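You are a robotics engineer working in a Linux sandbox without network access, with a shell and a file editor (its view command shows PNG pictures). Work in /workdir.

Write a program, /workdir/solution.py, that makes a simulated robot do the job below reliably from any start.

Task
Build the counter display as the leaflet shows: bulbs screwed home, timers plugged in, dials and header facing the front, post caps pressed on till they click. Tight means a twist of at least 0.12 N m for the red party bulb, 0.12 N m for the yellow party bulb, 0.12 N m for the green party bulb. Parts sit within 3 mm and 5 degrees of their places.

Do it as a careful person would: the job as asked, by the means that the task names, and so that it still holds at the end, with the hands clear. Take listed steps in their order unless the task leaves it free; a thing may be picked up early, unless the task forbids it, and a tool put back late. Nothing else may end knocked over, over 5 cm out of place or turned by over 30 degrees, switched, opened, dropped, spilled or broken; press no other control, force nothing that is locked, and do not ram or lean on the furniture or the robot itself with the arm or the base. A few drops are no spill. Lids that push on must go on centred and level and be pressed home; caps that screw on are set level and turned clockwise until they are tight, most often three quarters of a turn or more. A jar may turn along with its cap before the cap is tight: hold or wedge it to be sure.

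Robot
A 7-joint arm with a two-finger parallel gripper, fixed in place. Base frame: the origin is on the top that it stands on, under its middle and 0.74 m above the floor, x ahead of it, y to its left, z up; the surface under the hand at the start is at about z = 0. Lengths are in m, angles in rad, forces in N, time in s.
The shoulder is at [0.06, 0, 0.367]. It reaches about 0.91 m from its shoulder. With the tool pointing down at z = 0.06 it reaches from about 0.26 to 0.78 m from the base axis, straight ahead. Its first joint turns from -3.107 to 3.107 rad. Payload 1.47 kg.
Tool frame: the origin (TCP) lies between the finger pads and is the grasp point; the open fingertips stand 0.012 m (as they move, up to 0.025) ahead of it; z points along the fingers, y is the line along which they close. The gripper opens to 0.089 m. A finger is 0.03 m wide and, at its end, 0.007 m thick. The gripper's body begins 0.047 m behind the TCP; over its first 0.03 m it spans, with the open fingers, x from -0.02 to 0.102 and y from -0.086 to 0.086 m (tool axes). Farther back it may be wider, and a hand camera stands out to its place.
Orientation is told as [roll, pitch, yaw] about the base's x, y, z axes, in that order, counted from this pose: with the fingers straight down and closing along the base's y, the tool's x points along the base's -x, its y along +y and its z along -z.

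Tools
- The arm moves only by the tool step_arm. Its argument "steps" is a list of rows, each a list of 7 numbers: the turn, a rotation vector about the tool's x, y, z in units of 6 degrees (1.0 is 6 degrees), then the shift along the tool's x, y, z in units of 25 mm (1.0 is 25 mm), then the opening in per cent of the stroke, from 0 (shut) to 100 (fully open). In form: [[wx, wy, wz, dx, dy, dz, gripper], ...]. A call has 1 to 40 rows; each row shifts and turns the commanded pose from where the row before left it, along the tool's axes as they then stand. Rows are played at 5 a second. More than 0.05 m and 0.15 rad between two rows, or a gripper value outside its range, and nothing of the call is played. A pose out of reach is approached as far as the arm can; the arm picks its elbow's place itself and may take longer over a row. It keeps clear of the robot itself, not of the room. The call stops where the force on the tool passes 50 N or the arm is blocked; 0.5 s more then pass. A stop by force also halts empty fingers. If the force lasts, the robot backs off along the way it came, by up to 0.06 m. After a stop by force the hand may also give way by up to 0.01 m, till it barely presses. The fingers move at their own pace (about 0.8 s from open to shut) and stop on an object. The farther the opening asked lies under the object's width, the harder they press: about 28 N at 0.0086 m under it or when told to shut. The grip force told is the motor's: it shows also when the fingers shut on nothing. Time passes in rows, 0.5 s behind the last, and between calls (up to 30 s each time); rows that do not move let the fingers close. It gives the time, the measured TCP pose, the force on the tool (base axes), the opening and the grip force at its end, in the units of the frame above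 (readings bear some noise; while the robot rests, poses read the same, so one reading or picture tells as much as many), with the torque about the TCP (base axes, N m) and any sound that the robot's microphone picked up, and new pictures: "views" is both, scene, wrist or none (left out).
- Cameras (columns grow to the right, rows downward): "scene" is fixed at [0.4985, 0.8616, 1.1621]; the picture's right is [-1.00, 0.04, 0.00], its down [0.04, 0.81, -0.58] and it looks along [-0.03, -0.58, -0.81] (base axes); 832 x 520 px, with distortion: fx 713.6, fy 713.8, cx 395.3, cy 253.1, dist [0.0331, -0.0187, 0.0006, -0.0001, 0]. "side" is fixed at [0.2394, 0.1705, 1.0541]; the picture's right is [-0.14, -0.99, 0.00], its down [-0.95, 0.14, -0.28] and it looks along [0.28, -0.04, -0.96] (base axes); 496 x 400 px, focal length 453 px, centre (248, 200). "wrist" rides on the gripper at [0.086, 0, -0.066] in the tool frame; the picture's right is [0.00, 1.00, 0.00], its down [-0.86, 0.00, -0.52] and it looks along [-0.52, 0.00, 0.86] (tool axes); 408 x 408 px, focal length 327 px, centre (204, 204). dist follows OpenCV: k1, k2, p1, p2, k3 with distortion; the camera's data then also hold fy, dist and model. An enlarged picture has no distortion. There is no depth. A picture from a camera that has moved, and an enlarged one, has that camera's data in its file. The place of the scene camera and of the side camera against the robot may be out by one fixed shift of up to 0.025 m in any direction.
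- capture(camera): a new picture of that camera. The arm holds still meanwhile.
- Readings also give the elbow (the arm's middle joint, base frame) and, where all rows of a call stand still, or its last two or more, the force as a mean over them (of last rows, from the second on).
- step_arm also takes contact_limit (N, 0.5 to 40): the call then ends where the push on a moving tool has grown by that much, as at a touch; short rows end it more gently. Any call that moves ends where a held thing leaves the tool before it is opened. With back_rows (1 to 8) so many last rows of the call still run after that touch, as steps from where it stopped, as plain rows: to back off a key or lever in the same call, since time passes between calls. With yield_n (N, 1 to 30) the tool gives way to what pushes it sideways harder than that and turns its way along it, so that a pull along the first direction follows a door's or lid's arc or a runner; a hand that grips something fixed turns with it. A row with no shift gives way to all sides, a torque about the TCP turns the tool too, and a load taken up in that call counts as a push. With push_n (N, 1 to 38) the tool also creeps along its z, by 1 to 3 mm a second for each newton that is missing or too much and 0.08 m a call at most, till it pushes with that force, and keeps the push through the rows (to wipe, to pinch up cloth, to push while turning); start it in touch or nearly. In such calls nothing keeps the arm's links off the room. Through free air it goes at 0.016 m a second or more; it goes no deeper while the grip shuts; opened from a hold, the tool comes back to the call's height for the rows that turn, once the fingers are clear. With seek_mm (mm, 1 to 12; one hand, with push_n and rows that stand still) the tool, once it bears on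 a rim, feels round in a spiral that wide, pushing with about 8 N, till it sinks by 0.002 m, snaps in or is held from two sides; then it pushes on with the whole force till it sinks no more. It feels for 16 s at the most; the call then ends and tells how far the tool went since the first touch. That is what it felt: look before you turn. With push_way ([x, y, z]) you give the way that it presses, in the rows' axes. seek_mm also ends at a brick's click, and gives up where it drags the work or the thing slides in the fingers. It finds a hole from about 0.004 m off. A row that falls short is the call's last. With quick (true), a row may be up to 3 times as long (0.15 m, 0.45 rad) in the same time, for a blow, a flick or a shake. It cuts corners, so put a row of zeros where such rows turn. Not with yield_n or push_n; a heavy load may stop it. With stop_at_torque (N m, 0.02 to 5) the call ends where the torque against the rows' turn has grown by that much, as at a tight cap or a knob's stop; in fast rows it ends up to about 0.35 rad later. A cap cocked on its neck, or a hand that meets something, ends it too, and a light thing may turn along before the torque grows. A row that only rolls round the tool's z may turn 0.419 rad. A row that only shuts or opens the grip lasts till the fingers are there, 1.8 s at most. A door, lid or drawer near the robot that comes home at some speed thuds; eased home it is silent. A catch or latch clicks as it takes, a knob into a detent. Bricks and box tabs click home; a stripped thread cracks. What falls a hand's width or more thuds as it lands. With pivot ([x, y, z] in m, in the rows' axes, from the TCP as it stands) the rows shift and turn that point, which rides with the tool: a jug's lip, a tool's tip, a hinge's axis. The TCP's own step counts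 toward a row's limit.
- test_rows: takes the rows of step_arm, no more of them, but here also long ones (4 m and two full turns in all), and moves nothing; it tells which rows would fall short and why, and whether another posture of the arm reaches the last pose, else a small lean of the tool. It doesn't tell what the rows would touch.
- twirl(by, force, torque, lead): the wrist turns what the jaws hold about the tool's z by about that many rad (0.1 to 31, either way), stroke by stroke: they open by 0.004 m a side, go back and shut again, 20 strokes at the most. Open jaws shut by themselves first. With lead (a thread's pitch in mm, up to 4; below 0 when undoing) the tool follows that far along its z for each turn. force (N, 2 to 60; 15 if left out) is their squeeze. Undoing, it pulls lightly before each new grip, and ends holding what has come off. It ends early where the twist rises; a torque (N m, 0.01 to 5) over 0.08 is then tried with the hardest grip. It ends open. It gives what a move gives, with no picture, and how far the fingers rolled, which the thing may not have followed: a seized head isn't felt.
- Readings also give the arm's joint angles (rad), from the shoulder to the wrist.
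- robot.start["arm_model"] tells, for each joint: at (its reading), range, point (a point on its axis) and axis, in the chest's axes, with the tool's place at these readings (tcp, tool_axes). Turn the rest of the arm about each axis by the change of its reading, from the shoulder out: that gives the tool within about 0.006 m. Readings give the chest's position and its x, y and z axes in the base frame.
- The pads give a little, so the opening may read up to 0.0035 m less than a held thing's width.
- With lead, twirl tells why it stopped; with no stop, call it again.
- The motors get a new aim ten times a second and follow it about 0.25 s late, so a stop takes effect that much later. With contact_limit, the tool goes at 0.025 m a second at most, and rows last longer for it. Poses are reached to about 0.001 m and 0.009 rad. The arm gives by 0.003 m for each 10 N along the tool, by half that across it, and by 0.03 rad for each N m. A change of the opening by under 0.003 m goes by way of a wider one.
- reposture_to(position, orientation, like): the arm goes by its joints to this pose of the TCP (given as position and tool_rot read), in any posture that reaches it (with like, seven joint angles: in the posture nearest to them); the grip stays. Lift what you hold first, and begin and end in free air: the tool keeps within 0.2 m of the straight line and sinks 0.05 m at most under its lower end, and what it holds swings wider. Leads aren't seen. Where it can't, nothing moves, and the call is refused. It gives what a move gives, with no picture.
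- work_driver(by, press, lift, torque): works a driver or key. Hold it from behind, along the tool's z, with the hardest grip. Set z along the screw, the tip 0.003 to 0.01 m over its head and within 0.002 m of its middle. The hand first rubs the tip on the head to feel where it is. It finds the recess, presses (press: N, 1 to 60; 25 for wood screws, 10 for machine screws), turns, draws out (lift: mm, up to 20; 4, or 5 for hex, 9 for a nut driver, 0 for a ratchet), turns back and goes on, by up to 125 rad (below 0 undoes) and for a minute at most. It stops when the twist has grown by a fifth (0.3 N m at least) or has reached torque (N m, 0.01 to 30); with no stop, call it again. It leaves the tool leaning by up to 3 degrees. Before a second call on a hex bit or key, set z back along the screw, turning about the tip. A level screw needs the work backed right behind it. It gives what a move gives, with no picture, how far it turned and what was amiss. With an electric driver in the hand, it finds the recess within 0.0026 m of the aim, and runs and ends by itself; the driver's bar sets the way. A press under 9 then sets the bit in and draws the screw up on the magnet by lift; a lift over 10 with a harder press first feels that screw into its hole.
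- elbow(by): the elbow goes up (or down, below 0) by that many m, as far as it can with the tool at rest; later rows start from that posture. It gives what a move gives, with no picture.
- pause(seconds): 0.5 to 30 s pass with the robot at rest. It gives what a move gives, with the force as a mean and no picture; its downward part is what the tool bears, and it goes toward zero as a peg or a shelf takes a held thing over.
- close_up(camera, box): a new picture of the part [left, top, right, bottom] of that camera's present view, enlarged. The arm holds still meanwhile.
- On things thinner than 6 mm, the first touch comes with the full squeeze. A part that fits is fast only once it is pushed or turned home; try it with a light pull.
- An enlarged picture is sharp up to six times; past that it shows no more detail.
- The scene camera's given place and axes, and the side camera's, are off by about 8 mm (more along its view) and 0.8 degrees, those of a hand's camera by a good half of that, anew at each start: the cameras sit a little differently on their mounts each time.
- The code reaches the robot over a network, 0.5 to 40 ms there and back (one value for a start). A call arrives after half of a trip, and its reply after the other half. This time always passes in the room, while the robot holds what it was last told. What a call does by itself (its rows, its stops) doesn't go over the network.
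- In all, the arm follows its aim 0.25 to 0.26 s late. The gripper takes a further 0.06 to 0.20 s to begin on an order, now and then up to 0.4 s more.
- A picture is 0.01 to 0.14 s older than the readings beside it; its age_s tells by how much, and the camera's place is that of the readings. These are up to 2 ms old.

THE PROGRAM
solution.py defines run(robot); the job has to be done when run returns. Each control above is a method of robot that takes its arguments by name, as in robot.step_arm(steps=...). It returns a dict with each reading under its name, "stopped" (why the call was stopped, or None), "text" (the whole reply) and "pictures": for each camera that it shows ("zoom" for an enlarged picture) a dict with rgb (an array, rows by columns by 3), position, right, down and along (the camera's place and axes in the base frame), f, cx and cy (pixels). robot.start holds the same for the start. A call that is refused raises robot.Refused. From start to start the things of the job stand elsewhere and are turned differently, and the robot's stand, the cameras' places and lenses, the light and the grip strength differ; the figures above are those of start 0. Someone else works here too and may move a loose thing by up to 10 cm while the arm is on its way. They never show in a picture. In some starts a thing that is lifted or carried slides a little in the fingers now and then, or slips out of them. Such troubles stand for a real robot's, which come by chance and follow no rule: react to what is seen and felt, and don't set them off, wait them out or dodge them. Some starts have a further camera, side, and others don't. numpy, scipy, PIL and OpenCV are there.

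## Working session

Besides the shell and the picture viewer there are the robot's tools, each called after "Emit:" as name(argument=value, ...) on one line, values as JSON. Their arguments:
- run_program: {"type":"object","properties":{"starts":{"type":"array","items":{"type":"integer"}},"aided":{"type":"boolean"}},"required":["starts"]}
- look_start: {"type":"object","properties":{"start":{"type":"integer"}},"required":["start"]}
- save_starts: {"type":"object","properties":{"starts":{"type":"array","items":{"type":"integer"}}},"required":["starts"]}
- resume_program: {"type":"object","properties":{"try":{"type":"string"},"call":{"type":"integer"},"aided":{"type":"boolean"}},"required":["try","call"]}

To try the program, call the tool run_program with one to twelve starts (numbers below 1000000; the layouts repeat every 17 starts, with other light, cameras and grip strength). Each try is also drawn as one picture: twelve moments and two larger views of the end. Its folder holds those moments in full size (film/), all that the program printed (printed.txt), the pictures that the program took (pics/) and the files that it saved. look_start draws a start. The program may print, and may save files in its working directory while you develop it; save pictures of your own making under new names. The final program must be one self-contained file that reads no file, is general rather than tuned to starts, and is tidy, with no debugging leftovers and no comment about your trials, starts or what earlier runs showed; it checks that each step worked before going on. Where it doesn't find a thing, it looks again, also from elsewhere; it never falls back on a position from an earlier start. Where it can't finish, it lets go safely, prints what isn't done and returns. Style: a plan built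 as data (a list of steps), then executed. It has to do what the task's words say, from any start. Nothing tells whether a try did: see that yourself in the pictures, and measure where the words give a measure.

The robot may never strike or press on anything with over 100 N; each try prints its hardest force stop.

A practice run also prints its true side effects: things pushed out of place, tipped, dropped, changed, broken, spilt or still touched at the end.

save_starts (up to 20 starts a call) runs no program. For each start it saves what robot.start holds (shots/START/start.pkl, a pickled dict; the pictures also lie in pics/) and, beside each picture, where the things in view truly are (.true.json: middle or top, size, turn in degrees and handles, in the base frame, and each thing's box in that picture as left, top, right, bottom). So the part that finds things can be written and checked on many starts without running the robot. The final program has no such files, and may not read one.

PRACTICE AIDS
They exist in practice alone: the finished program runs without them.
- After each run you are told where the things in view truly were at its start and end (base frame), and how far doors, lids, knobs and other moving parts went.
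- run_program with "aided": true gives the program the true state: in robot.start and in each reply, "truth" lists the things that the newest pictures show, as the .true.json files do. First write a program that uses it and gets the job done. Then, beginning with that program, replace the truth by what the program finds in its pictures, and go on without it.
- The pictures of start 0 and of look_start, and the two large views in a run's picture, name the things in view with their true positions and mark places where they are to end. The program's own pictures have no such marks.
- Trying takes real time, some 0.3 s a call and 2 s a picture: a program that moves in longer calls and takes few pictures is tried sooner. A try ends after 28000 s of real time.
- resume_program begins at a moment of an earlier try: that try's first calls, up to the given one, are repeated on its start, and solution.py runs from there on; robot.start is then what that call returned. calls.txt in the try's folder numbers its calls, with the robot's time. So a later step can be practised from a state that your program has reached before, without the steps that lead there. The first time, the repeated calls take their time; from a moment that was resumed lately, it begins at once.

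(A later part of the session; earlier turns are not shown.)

```bash
cd /workdir; wc dev/src/*.py; cat dev/src/80_build.py
```

```text
    95    315   2192 dev/src/00_head.py
   170   1149   8318 dev/src/10_kin.py
   120    499   4975 dev/src/20_arm.py
   280   1861  13767 dev/src/30_vision.py
   109    819   6208 dev/src/40_kit.py
   380   2816  19846 dev/src/50_parts.py
   204   1223  10061 dev/src/60_cell.py
   482   3162  27384 dev/src/70_eyes.py
   457   2490  23654 dev/src/80_build.py
    52    329   2821 dev/src/90_main.py
  2349  14663 119226 total
# ---------------------------------------------------------------- handling the parts

@dataclass
class Step:
    """Which kind of part goes where, and the methods that start it in its seat and bring it home.

    `mouth` is its pose in the kit frame as it enters its seat.
    """
    title: str
    kind: Kind
    mouth: np.ndarray
    start: str
    finish: str
    part: Part = None
    state: str = 'open'

    def goal(self, kit):
        return raised(kit @ self.mouth, -self.kind.sunk)


class Builder:
    HOVER, LIFT = 0.06, 0.04
    FROM_RACK = 8.0

    def __init__(self, robot, plan):
        self.plan = plan
        self.arm = Arm(robot)
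        self.cell = Cell(self.arm)
        self.eyes = Eyes(self.cell)
        self.grip = self.taken_from = None

    def perform(self, step, tries=10):
        """Carries out a step, trying again when something goes wrong; True once it is seen to be done."""
        lost = False
        for _ in range(tries):
            try:
                if lost:
                    lost = False
                    self.eyes.retrace(step.part, (self.taken_from, raised(self.cell.kit @ step.mouth, -step.kind.fall)))
                    step.state = 'started' if self.is_in_seat(step) else 'open'
                if step.state == 'open':
                    if not (self.cell.held and self.cell.held.kind is step.kind):
                        self.fetch(step)
                    getattr(self, step.start)(step)
                if step.state == 'started':
                    getattr(self, step.finish)(step)
                self.confirm(step)
                return True
            except Trouble as trouble:
                print(f'{step.title}: {trouble}')
                if isinstance(trouble, Lost):
                    self.release()
                    lost, step.part.seen = True, False
        if self.cell.held:
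            self.set_down(self.taken_from)
        return False

    def is_in_seat(self, step):
        """Whether the part was seen standing in its seat, if not all the way down."""
        part, kind = step.part, step.kind
        goal = kind.nearest(step.goal(self.cell.kit), part.pose)
        x, y, z = apply(inv(goal), part.pose[:3, 3])
        return part.seen and np.hypot(x, y) < 0.004 and z < kind.sunk and apart(goal, part.pose)[1] < 20 * DEG

    def confirm(self, step):
        """Looks whether the part is home.  If not, it is due for another push, or for a new start."""
        part, goal = step.part, step.goal(self.cell.kit)
        part.fitted = self.eyes.inspect(part, goal)
        if part.fitted and step.state != 'started':
            step.state = 'done'
            return
        if not part.seen:
            self.eyes.refind_plinth()
            self.eyes.search(part)
        worth_a_push = self.is_in_seat(step) and (step.state != 'pressed' or step.kind.clicks)
        step.state = 'started' if worth_a_push else 'open'
        raise Trouble('it does not sit in its place')

    def look_over(self):
        """Checks the whole display once more; gives the steps that have come undone."""
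        cell = self.cell
        cell.open_to(STROKE)
        views = [self.eyes.look_at(apply(cell.kit, 0.1 * Z), 0.4, azimuth(cell.kit[:, 0]) + side, 35 * DEG, margin=0.04)
                 for side in (-30 * DEG, -150 * DEG)]
        for step in self.plan:
            if not self.eyes.shows_home(step.part, step.goal(cell.kit), views):
                with contextlib.suppress(Trouble):
                    self.confirm(step)
        return [step for step in self.plan if step.state != 'done']

    def stand_back(self):
        """Lays down what is still in the hand, and takes the hand away from the display."""
        if self.cell.held:
            self.set_down(self.taken_from)
        if self.cell.kit is not None:
            self.eyes.look_at(apply(self.cell.kit, 0.1 * Z), 0.4, margin=0.06)

    # ------------------------------------------------------------ picking up

    def rate_grips(self, part, grips, places, taking=False):
        """What each grip costs on each short way of the part (n, m, 4, 4), at whose first pose the hand comes or goes."""
        costs = np.zeros((len(grips), len(places)))
        openings = np.array([(grip.opening if taking else grip.width + 0.009, grip.width) for grip in grips])
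        tools = np.array([grip.on(places) if taking else places @ grip.tool for grip in grips])
        for opening, width in np.unique(openings, axis=0):
            rows = (openings == (opening, width)).all(1)
            paths = tools[rows].reshape(-1, *places.shape[1:])
            paths = np.concatenate([paths[:, :1] @ pose(-self.HOVER * Z), paths], axis=1)
            balls = np.vstack([hand_balls(opening), finger_balls(width)])
            costs[rows] = self.cell.rate(paths, balls, self.cell.blocks(part)).reshape(-1, len(places))
        leans = tilt_of(tools[:, :, 0] @ DOWN)
        return costs + 0.5 * leans + leans ** 2

    def seatings(self, step, part, grips):
        """The ways to seat a part (its pose at the mouth, its leading corner, its way out of the seat), and their costs."""
        kind, ways, extras = step.kind, [], []
        corners = sorted({corner for grip in grips for corner in grip.corners})
        for (turn, extra), corner in itertools.product([(turn, 0) for turn in kind.alike] + kind.makeshifts, corners):
            mouth = self.cell.kit @ step.mouth @ turn
            extras.append([extra if corner in grip.corners else np.inf for grip in grips])
            ways.append((mouth, corner, [raised(mouth, -kind.depth), mouth @ kind.entering(corner, 0, -0.005),
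                                         mouth @ kind.entering(corner, 0, kind.outlook)]))
        return ways, self.rate_grips(part, grips, np.array([way[2] for way in ways])) + np.transpose(extras)

    def lifts(self, poses):
        return np.stack([poses, raised(poses, self.LIFT)], axis=1)

    def takings(self, part):
        """The ways to take a part up: the cost, its pose, and the grip."""
        poses = part.kind.righted(part.pose) @ np.array(part.kind.alike)
        costs = self.rate_grips(part, part.kind.grips, self.lifts(poses), True)
        return [(row.min() + grip.cost, poses[row.argmin()], grip)
                for row, grip in zip(costs, part.kind.grips) if np.isfinite(row.min())]

    def direct_moves(self, step, part, takings):
        """Moves that lead straight to the seat: the cost, the part, its pose, the grip, and its pose at the end."""
        if not takings:
            return []
        ways, costs = self.seatings(step, part, [grip for *_, grip in takings])
        return [(cost + row.min(), part, T, grip, ways[row.argmin()][2][0]) for (cost, T, grip), row in zip(takings, costs)]

    def stopovers(self, step, part, takings):
        """Moves that put the part down where it can be taken up for its seat, or else nearer to upright."""
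        kind, moves = step.kind, []
        seatings, racks = self.seatings(step, part, kind.grips)[1].min(1), self.cell.free_racks(part)
        if len(racks):
            seatings = np.minimum(seatings, self.FROM_RACK + self.rate_grips(part, kind.grips, self.lifts(racks)).min(1))
        seatings += [grip.cost for grip in kind.grips]
        for effort, rest, spots in self.resting_places(part):
            def handiest(offers, count):
                offers = [(cost + lean, T, grip, rest @ turn) for cost, T, grip in offers for turn in kind.alike
                          if (lean := tilt_of(rest @ turn @ grip.tool @ DOWN)) < 62 * DEG and np.isfinite(cost)]
                return sorted(offers, key=lambda offer: offer[0])[:count]

            layings, onward = handiest(takings, 180 // len(spots)), np.full(len(spots), effort)
            for cost, _, grip, lying in handiest(zip(seatings, seatings, kind.grips), 12 * bool(layings)):
                onward = np.minimum(onward, cost + self.rate_grips(part, [grip], self.lifts(spots @ lying), True)[0])
            for cost, T, grip, lying in layings:
                row = self.rate_grips(part, [grip], self.lifts(spots @ lying))[0] + onward
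                moves.append((cost + row.min(), part, T, grip, spots[row.argmin()] @ lying))
        return moves

    def resting_places(self, part):
        """The ways to put a part down: the most that it costs to go on from there, its pose at a spot, and the spots."""
        spots, racks = self.cell.free_spots(part), self.cell.free_racks(part)
        return ([(20.0 + 6 * stage, rest, spots) for stage, rest in part.kind.rests if stage in part.kind.steady]
                + [(self.FROM_RACK, np.eye(4), racks)] * bool(len(racks)))

    def clearings(self, _, part, takings):
        """Moves that put a loose neighbour elsewhere, if there are then more ways to take the part."""
        cell, parts, moves = self.cell, self.cell.parts, []
        for other in parts:
            if other.seen and not other.fitted and 0 < norm((other.place - part.place)[:2]) < 0.15:
                cell.parts = [each for each in parts if each is not other]
                gain, cell.parts = len(self.takings(part)) - len(takings), parts
                steps = [step for step in self.plan if step.kind is other.kind and step.state != 'done']
                if gain > 0 and steps:
                    moves += [(cost - 3 * np.log(gain), *move)
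                              for cost, *move in self.stopovers(steps[0], other, self.takings(other))
                              if apart(move[-1], other.pose)[0] > 0.05]
        return moves

    def choose(self, step):
        """The part to take next, the grip, and where to put it down if it is not to go straight to the step's seat."""
        parts = [part for part in self.cell.parts if part.kind is step.kind and not part.fitted]
        parts = [step.part] if step.part in parts else parts
        for part in parts:
            if not part.seen:
                self.eyes.search(part)
        takings = {part: self.takings(part) for part in parts if part.seen}
        for plan_moves in (self.direct_moves, self.stopovers, self.clearings):
            moves = [move for part, ways in takings.items() for move in plan_moves(step, part, ways)]
            for cost, part, T, grip, end in sorted(moves, key=lambda move: move[0])[:40]:
                if np.isfinite(cost) and self.arm.can_reach(grip.on(T)) and self.arm.can_reach(end @ grip.tool):
                    part.pose = T
                    return part, grip, None if plan_moves == self.direct_moves else end
        step.part = None
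        for part in takings:
            self.eyes.review(part.place)
        raise Trouble('there is no way to take hold of it' if takings else 'it is nowhere to be seen')

    def fetch(self, step):
        """Picks a part up in a grip that will do for its seat."""
        cell, eyes = self.cell, self.eyes
        if cell.held:
            self.set_down(self.taken_from)
        if isinstance(step.kind, Card):
            eyes.face(next(part for part in cell.parts if part.kind is step.kind))
        hidden = False
        for _ in range(8):
            part, grip, stopover = self.choose(step)
            planned = part.pose
            cell.open_to(grip.opening)
            cell.travel(grip.on(planned) @ pose(-self.HOVER * Z))
            view = eyes.view()
            if not (eyes.track(part, view) or hidden):
                eyes.search(part, view)
                hidden = part.seen and is_near(part.kind.nearest(part.pose, planned), planned, 0.005, 0.15)
            elif is_near(grip.on(planned), grip.on(part.kind.righted(part.pose)), 0.006, 0.12):
                step.part, part.seen, hidden = part, True, False
                self.take(part, grip)
                if stopover is None:
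                    return
                self.set_down(stopover)
        raise Trouble('it does not keep still')

    def take(self, part, grip):
        part.pose = part.kind.righted(part.pose)
        arm, target = self.arm, grip.on(part.pose)
        complaint = 'the hand met something on its way to the part'
        if arm.move(target @ pose(-0.05 * Z), target, pace=0.005, contact_limit=4):
            if carried(target[None], finger_balls(grip.width))[0, :, 2].min() < self.cell.level(part.place) + 0.006:
                arm.move(raised(target, -0.007), pace=0.001, contact_limit=2)
                arm.glide(raised(arm.tool, tip_reach(grip.width) - tip_reach(grip.opening) + 0.0003))
                target[2, 3] = arm.tool[2, 3]
            hold = pose(apply(inv(arm.tool), target[:3, 3]) * (1, 0, 1)) @ inv(grip.tool)
            arm.set_opening(0.0)
            complaint = 'the fingers did not close on the part'
            if 0.55 * grip.width < arm.gap < grip.width + 0.003:
                self.grip, self.taken_from, arm.width = grip, part.pose @ spin(X, grip.tip), grip.width
                self.cell.carry(part, hold)
                if arm.move(raised(arm.tool, self.LIFT), pace=0.005, contact_limit=14):
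                    return
                complaint = 'the part is stuck'
                self.release()
            arm.set_opening(grip.opening)
        self.cell.misses.append((target, 3))
        arm.glide(target @ pose(-self.HOVER * Z), pace=0.01)
        self.eyes.review(part.place)
        raise Trouble(complaint)

    # ------------------------------------------------------------ putting down

    def put(self, *poses, **options):
        """Moves the held part through poses; True if nothing stopped it."""
        return self.arm.move(*(T @ inv(self.cell.hold) for T in poses), **options)

    def sunk(self, mouth):
        return mouth[2, 3] - (self.arm.tool @ self.cell.hold)[2, 3]

    def release(self):
        """Notes that the hand is empty."""
        self.cell.held.pose, self.arm.width = self.arm.tool @ self.cell.hold, 0.0
        self.cell.carry(None, None)

    def let_go(self):
        self.release()
        self.arm.set_opening(self.grip.width + 0.009)
        self.withdraw()

    def withdraw(self):
        arm = self.arm
        goal = arm.tool @ pose(-0.055 * Z)
        arm.glide(goal, pace=0.015)
        if apart(arm.tool, goal)[0] > 0.004:
            arm.glide(goal, pace=0.015)

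    def feel(self):
        """Lets the held part, which bears on the rim of a hole, feel round for the way in."""
        arm = self.arm
        arm.play(arm.still(2), push_n=6, seek_mm=4, push_way=(-arm.tool[2, :3]).tolist())

    def check_hold(self, view):
        """Measures how the part lies in the hand; a card between the pads shows the camera too little for that."""
        if self.grip.width > 0.01:
            self.eyes.check_hold(view, self.grip.rolls)

    def present_grip(self):
        return replace(self.grip, tool=inv(self.cell.hold))

    def set_down(self, wish):
        """Lowers the held part till it touches, and lets go: as wished if the hand can, or else where there is room."""
        part, kind = self.cell.held, self.cell.held.kind
        options = [(0, wish)] + [(effort, spot @ rest @ turn) for effort, rest, spots in self.resting_places(part)
                                 for spot in spots for turn in kind.alike]
        extras, places = map(np.array, zip(*options))
        T = places[np.argmin(self.rate_grips(part, [self.present_grip()], self.lifts(places))[0] + extras)]
        self.cell.travel(raised(T, self.LIFT) @ inv(self.cell.hold))
        self.check_hold(self.eyes.view())
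        if self.put(raised(T, 0.015), pace=0.005, contact_limit=4):
            self.put(raised(T, -0.01), pace=0.002, contact_limit=3)
        if self.sunk(T) < -0.004 and tilt_of(T) < 0.3 and 0 in self.grip.corners:
            self.feel()
        self.let_go()

    # ------------------------------------------------------------ starting a part in its seat

    def line_up(self, step):
        """Brings the held part over its seat and looks at both; gives its pose at the mouth and the leading corner."""
        cell, eyes = self.cell, self.eyes
        for _ in range(4):
            hold, kit = cell.hold, cell.kit
            ways, costs = self.seatings(step, cell.held, [self.present_grip()])
            if not np.isfinite(costs.min()):
                break
            mouth, corner, way = ways[costs.argmin()]
            cell.travel(way[-1] @ inv(hold))
            view = eyes.view()
            self.check_hold(view)
            if not eyes.check_plinth(view):
                eyes.refind_plinth()
            elif is_near(hold, cell.hold, 0.008, 0.06):
                return cell.kit @ inv(kit) @ mouth, corner
        self.set_down(self.taken_from)
        raise Trouble('it lies badly in the hand')

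    def push_in(self, step, mouth):
        """Pushes the part down as far as it goes with the force that suits it."""
        arm, kind = self.arm, step.kind
        if kind.depth - self.sunk(mouth) > 0.015:
            arm.move(raised(arm.tool, self.sunk(mouth) - kind.depth + 0.005), pace=0.005, contact_limit=kind.push)
        for _ in range(3):
            arm.move(raised(arm.tool, self.sunk(mouth) - kind.depth - 0.012), pace=0.002, contact_limit=kind.push)
            if self.sunk(mouth) > kind.depth - (0.008 if kind.clicks else 0.002):
                break

    def back_out(self, mouth):
        """Lifts the part off a seat that it does not enter, and notes that the hand fared badly there."""
        self.cell.misses.append((raised(mouth, -self.cell.held.kind.depth) @ self.grip.tool, 1))
        self.arm.glide(raised(self.arm.tool, max(self.sunk(mouth), 0) + 0.025), pace=0.008)

    def lower_in(self, step):
        """Lowers the held part into the mouth of its seat, feeling for it if need be, and pushes it in."""
        arm, kind = self.arm, step.kind
        arm.clicked = False
        for aside in (0, 0.0007, -0.0007):
            mouth = self.line_up(step)[0] @ pose(aside * Y)
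            if self.put(raised(mouth, 0.007), pace=0.005, contact_limit=kind.touch + 2):
                for _ in range(2):
                    if self.sunk(mouth) < -0.003:
                        self.put(raised(mouth, -kind.probe), pace=0.0015, contact_limit=kind.touch)
            if self.sunk(mouth) < kind.bite:
                self.feel()
            if self.sunk(mouth) > kind.bite:
                self.push_in(step, mouth)
            if kind.bite < self.sunk(mouth) < kind.depth + 0.009 or (kind.clicks and arm.clicked):
                step.state = 'home' if (arm.clicked if kind.clicks else kind.depth == kind.sunk) else 'started'
                return self.let_go()
            self.back_out(mouth)
        self.set_down(self.taken_from)
        raise Trouble('it does not find its seat')

    def slide_in(self, step):
        """Hooks one lower corner of a card into its groove, brings it up to the groove's end, levels it and lowers it."""
        arm, kind = self.arm, step.kind
        if 0 in self.grip.corners:
            return self.lower_in(step)
        mouth, corner = self.line_up(step)

        def hang(inset, height, slope=1.0, **options):
            return self.put(pose(aside * mouth[:3, 1]) @ mouth @ kind.entering(corner, inset, height, slope), **options)

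        def corner_place():
            x, _, z = apply(inv(mouth) @ arm.tool @ self.cell.hold, corner * kind.HALF * X)
            return kind.HALF - corner * x, z

        def is_at_end(stops):
            """The farther a stop is from where the groove should end, the more often it has to recur."""
            repeats = sum(abs(stop - stops[-1]) < 0.0005 + kind.SLACK / 4 for stop in stops)
            return repeats > np.searchsorted((0.0008, 0.0015 + kind.SLACK), abs(stops[-1]))

        height, clear, stops = -kind.HOOK, 0.008, []
        for aside in (0, 0.001, -0.001, 0):
            if hang(0.004, clear, pace=0.005, contact_limit=5) and hang(0.004, height, pace=0.0015, contact_limit=3.5):
                break
            clear = corner_place()[1] + 0.006
        else:
            # A corner that is stopped wherever it is tried has met the groove's bottom: the card hangs that much lower.
            slide = corner_place()[1] + kind.depth
            if slide < 0.02:
                self.cell.carry(self.cell.held, inv(arm.tool) @ raised(arm.tool @ self.cell.hold, -slide))
            height = corner_place()[1] + 0.004
            hang(0.004, height)
        for force in np.arange(1.6, 3.7, 0.4):
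            if hang(-0.007 - 2 * kind.SLACK, height, pace=0.0007, contact_limit=force):
                break
            stops.append(corner_place()[0] + kind.SLACK)
            if is_at_end(stops):
                hang(stops[-1], height, 0, turn=kind.SLOPE / 10, contact_limit=4)
                hang(stops[-1], max(-0.02, 0.003 - kind.depth), 0, pace=0.002, contact_limit=4)
                if self.sunk(mouth) > 0.002:
                    self.push_in(step, mouth)
                if self.sunk(mouth) > kind.bite:
                    step.state = 'home'
                    return self.let_go()
                break
        self.back_out(mouth)
        self.set_down(self.taken_from)
        raise Trouble('it does not find its groove')

    # ------------------------------------------------------------ bringing a part home

    def press_home(self, step):
        """Presses on the middle of the part's top with the tips of the shut fingers."""
        arm, cell, kind = self.arm, self.cell, step.kind
        cell.open_to(0.0)
        top = apply(step.goal(np.eye(4)), kind.top)
        leans = [spin(axis, lean) for axis in (X, Y) for lean in both_ways(0, 12, 24, 36)]
        tools = np.array([cell.kit @ hand_pose(top, side) @ lean @ pose(-tip_reach(0) * Z)
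                          for side in (0, np.pi) for lean in leans])
        costs = cell.rate(np.stack([raised(tools, 0.04), tools], axis=1), hand_balls(0), cell.blocks(step.part), -0.002)
        tool = tools[np.argmin(costs + 3 * tilt_of(tools @ DOWN))]
        above = raised(tool, 0.025 + step.part.pose[2, 3] - step.goal(cell.kit)[2, 3])
        cell.travel(above)
        arm.move(raised(tool, -0.01), pace=0.003, contact_limit=4)
        arm.move(raised(tool, -0.02), pace=0.001, contact_limit=kind.press - 6)
        step.state, step.part.pose = 'pressed', step.goal(cell.kit)
        arm.glide(raised(above, 0.02), pace=0.015)
        cell.open_to(0.06)

    def screw_home(self, step):
        """Turns a bulb clockwise, stroke by stroke, till it is tight; the camera keeps away from the robot."""
        arm, cell, kind = self.arm, self.cell, step.kind
        swing, wide, firm, twist = 1.5, 2 * kind.RADIUS + 0.012, 2 * kind.RADIUS - 0.0045, 0.2
        globe = apply(raised(step.goal(cell.kit), 0.006), kind.anchor)
        tool = hand_pose(globe, azimuth(globe - arm.chain.shoulder) + swing)
        cell.open_to(wide)
        cell.travel(raised(tool, self.HOVER))
        arm.picture()
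        if not arm.move(tool, pace=0.005, contact_limit=4):
            self.withdraw()
            return
        for _ in range(9):
            arm.opening = firm
            nudge_in = [[0, 0, 0, 0, 0, 0.0007 / 0.025, arm.per_cent()]]
            tight = not arm.play(arm.still() + nudge_in + arm.roll(2 * swing, 0.2), stop_at_torque=twist)
            tight = tight and not arm.play(arm.roll(0.5, 0.04), stop_at_torque=twist)
            arm.set_opening(wide)
            if tight:
                step.state, step.part.pose = 'home', step.goal(cell.kit)
                return self.withdraw()
            back = wrap(azimuth(tool[:, 0]) - azimuth(arm.tool[:, 0]) - swing) + swing
            arm.play(arm.roll(-back, 0.4))
            arm.glide(tool)
        self.withdraw()
```

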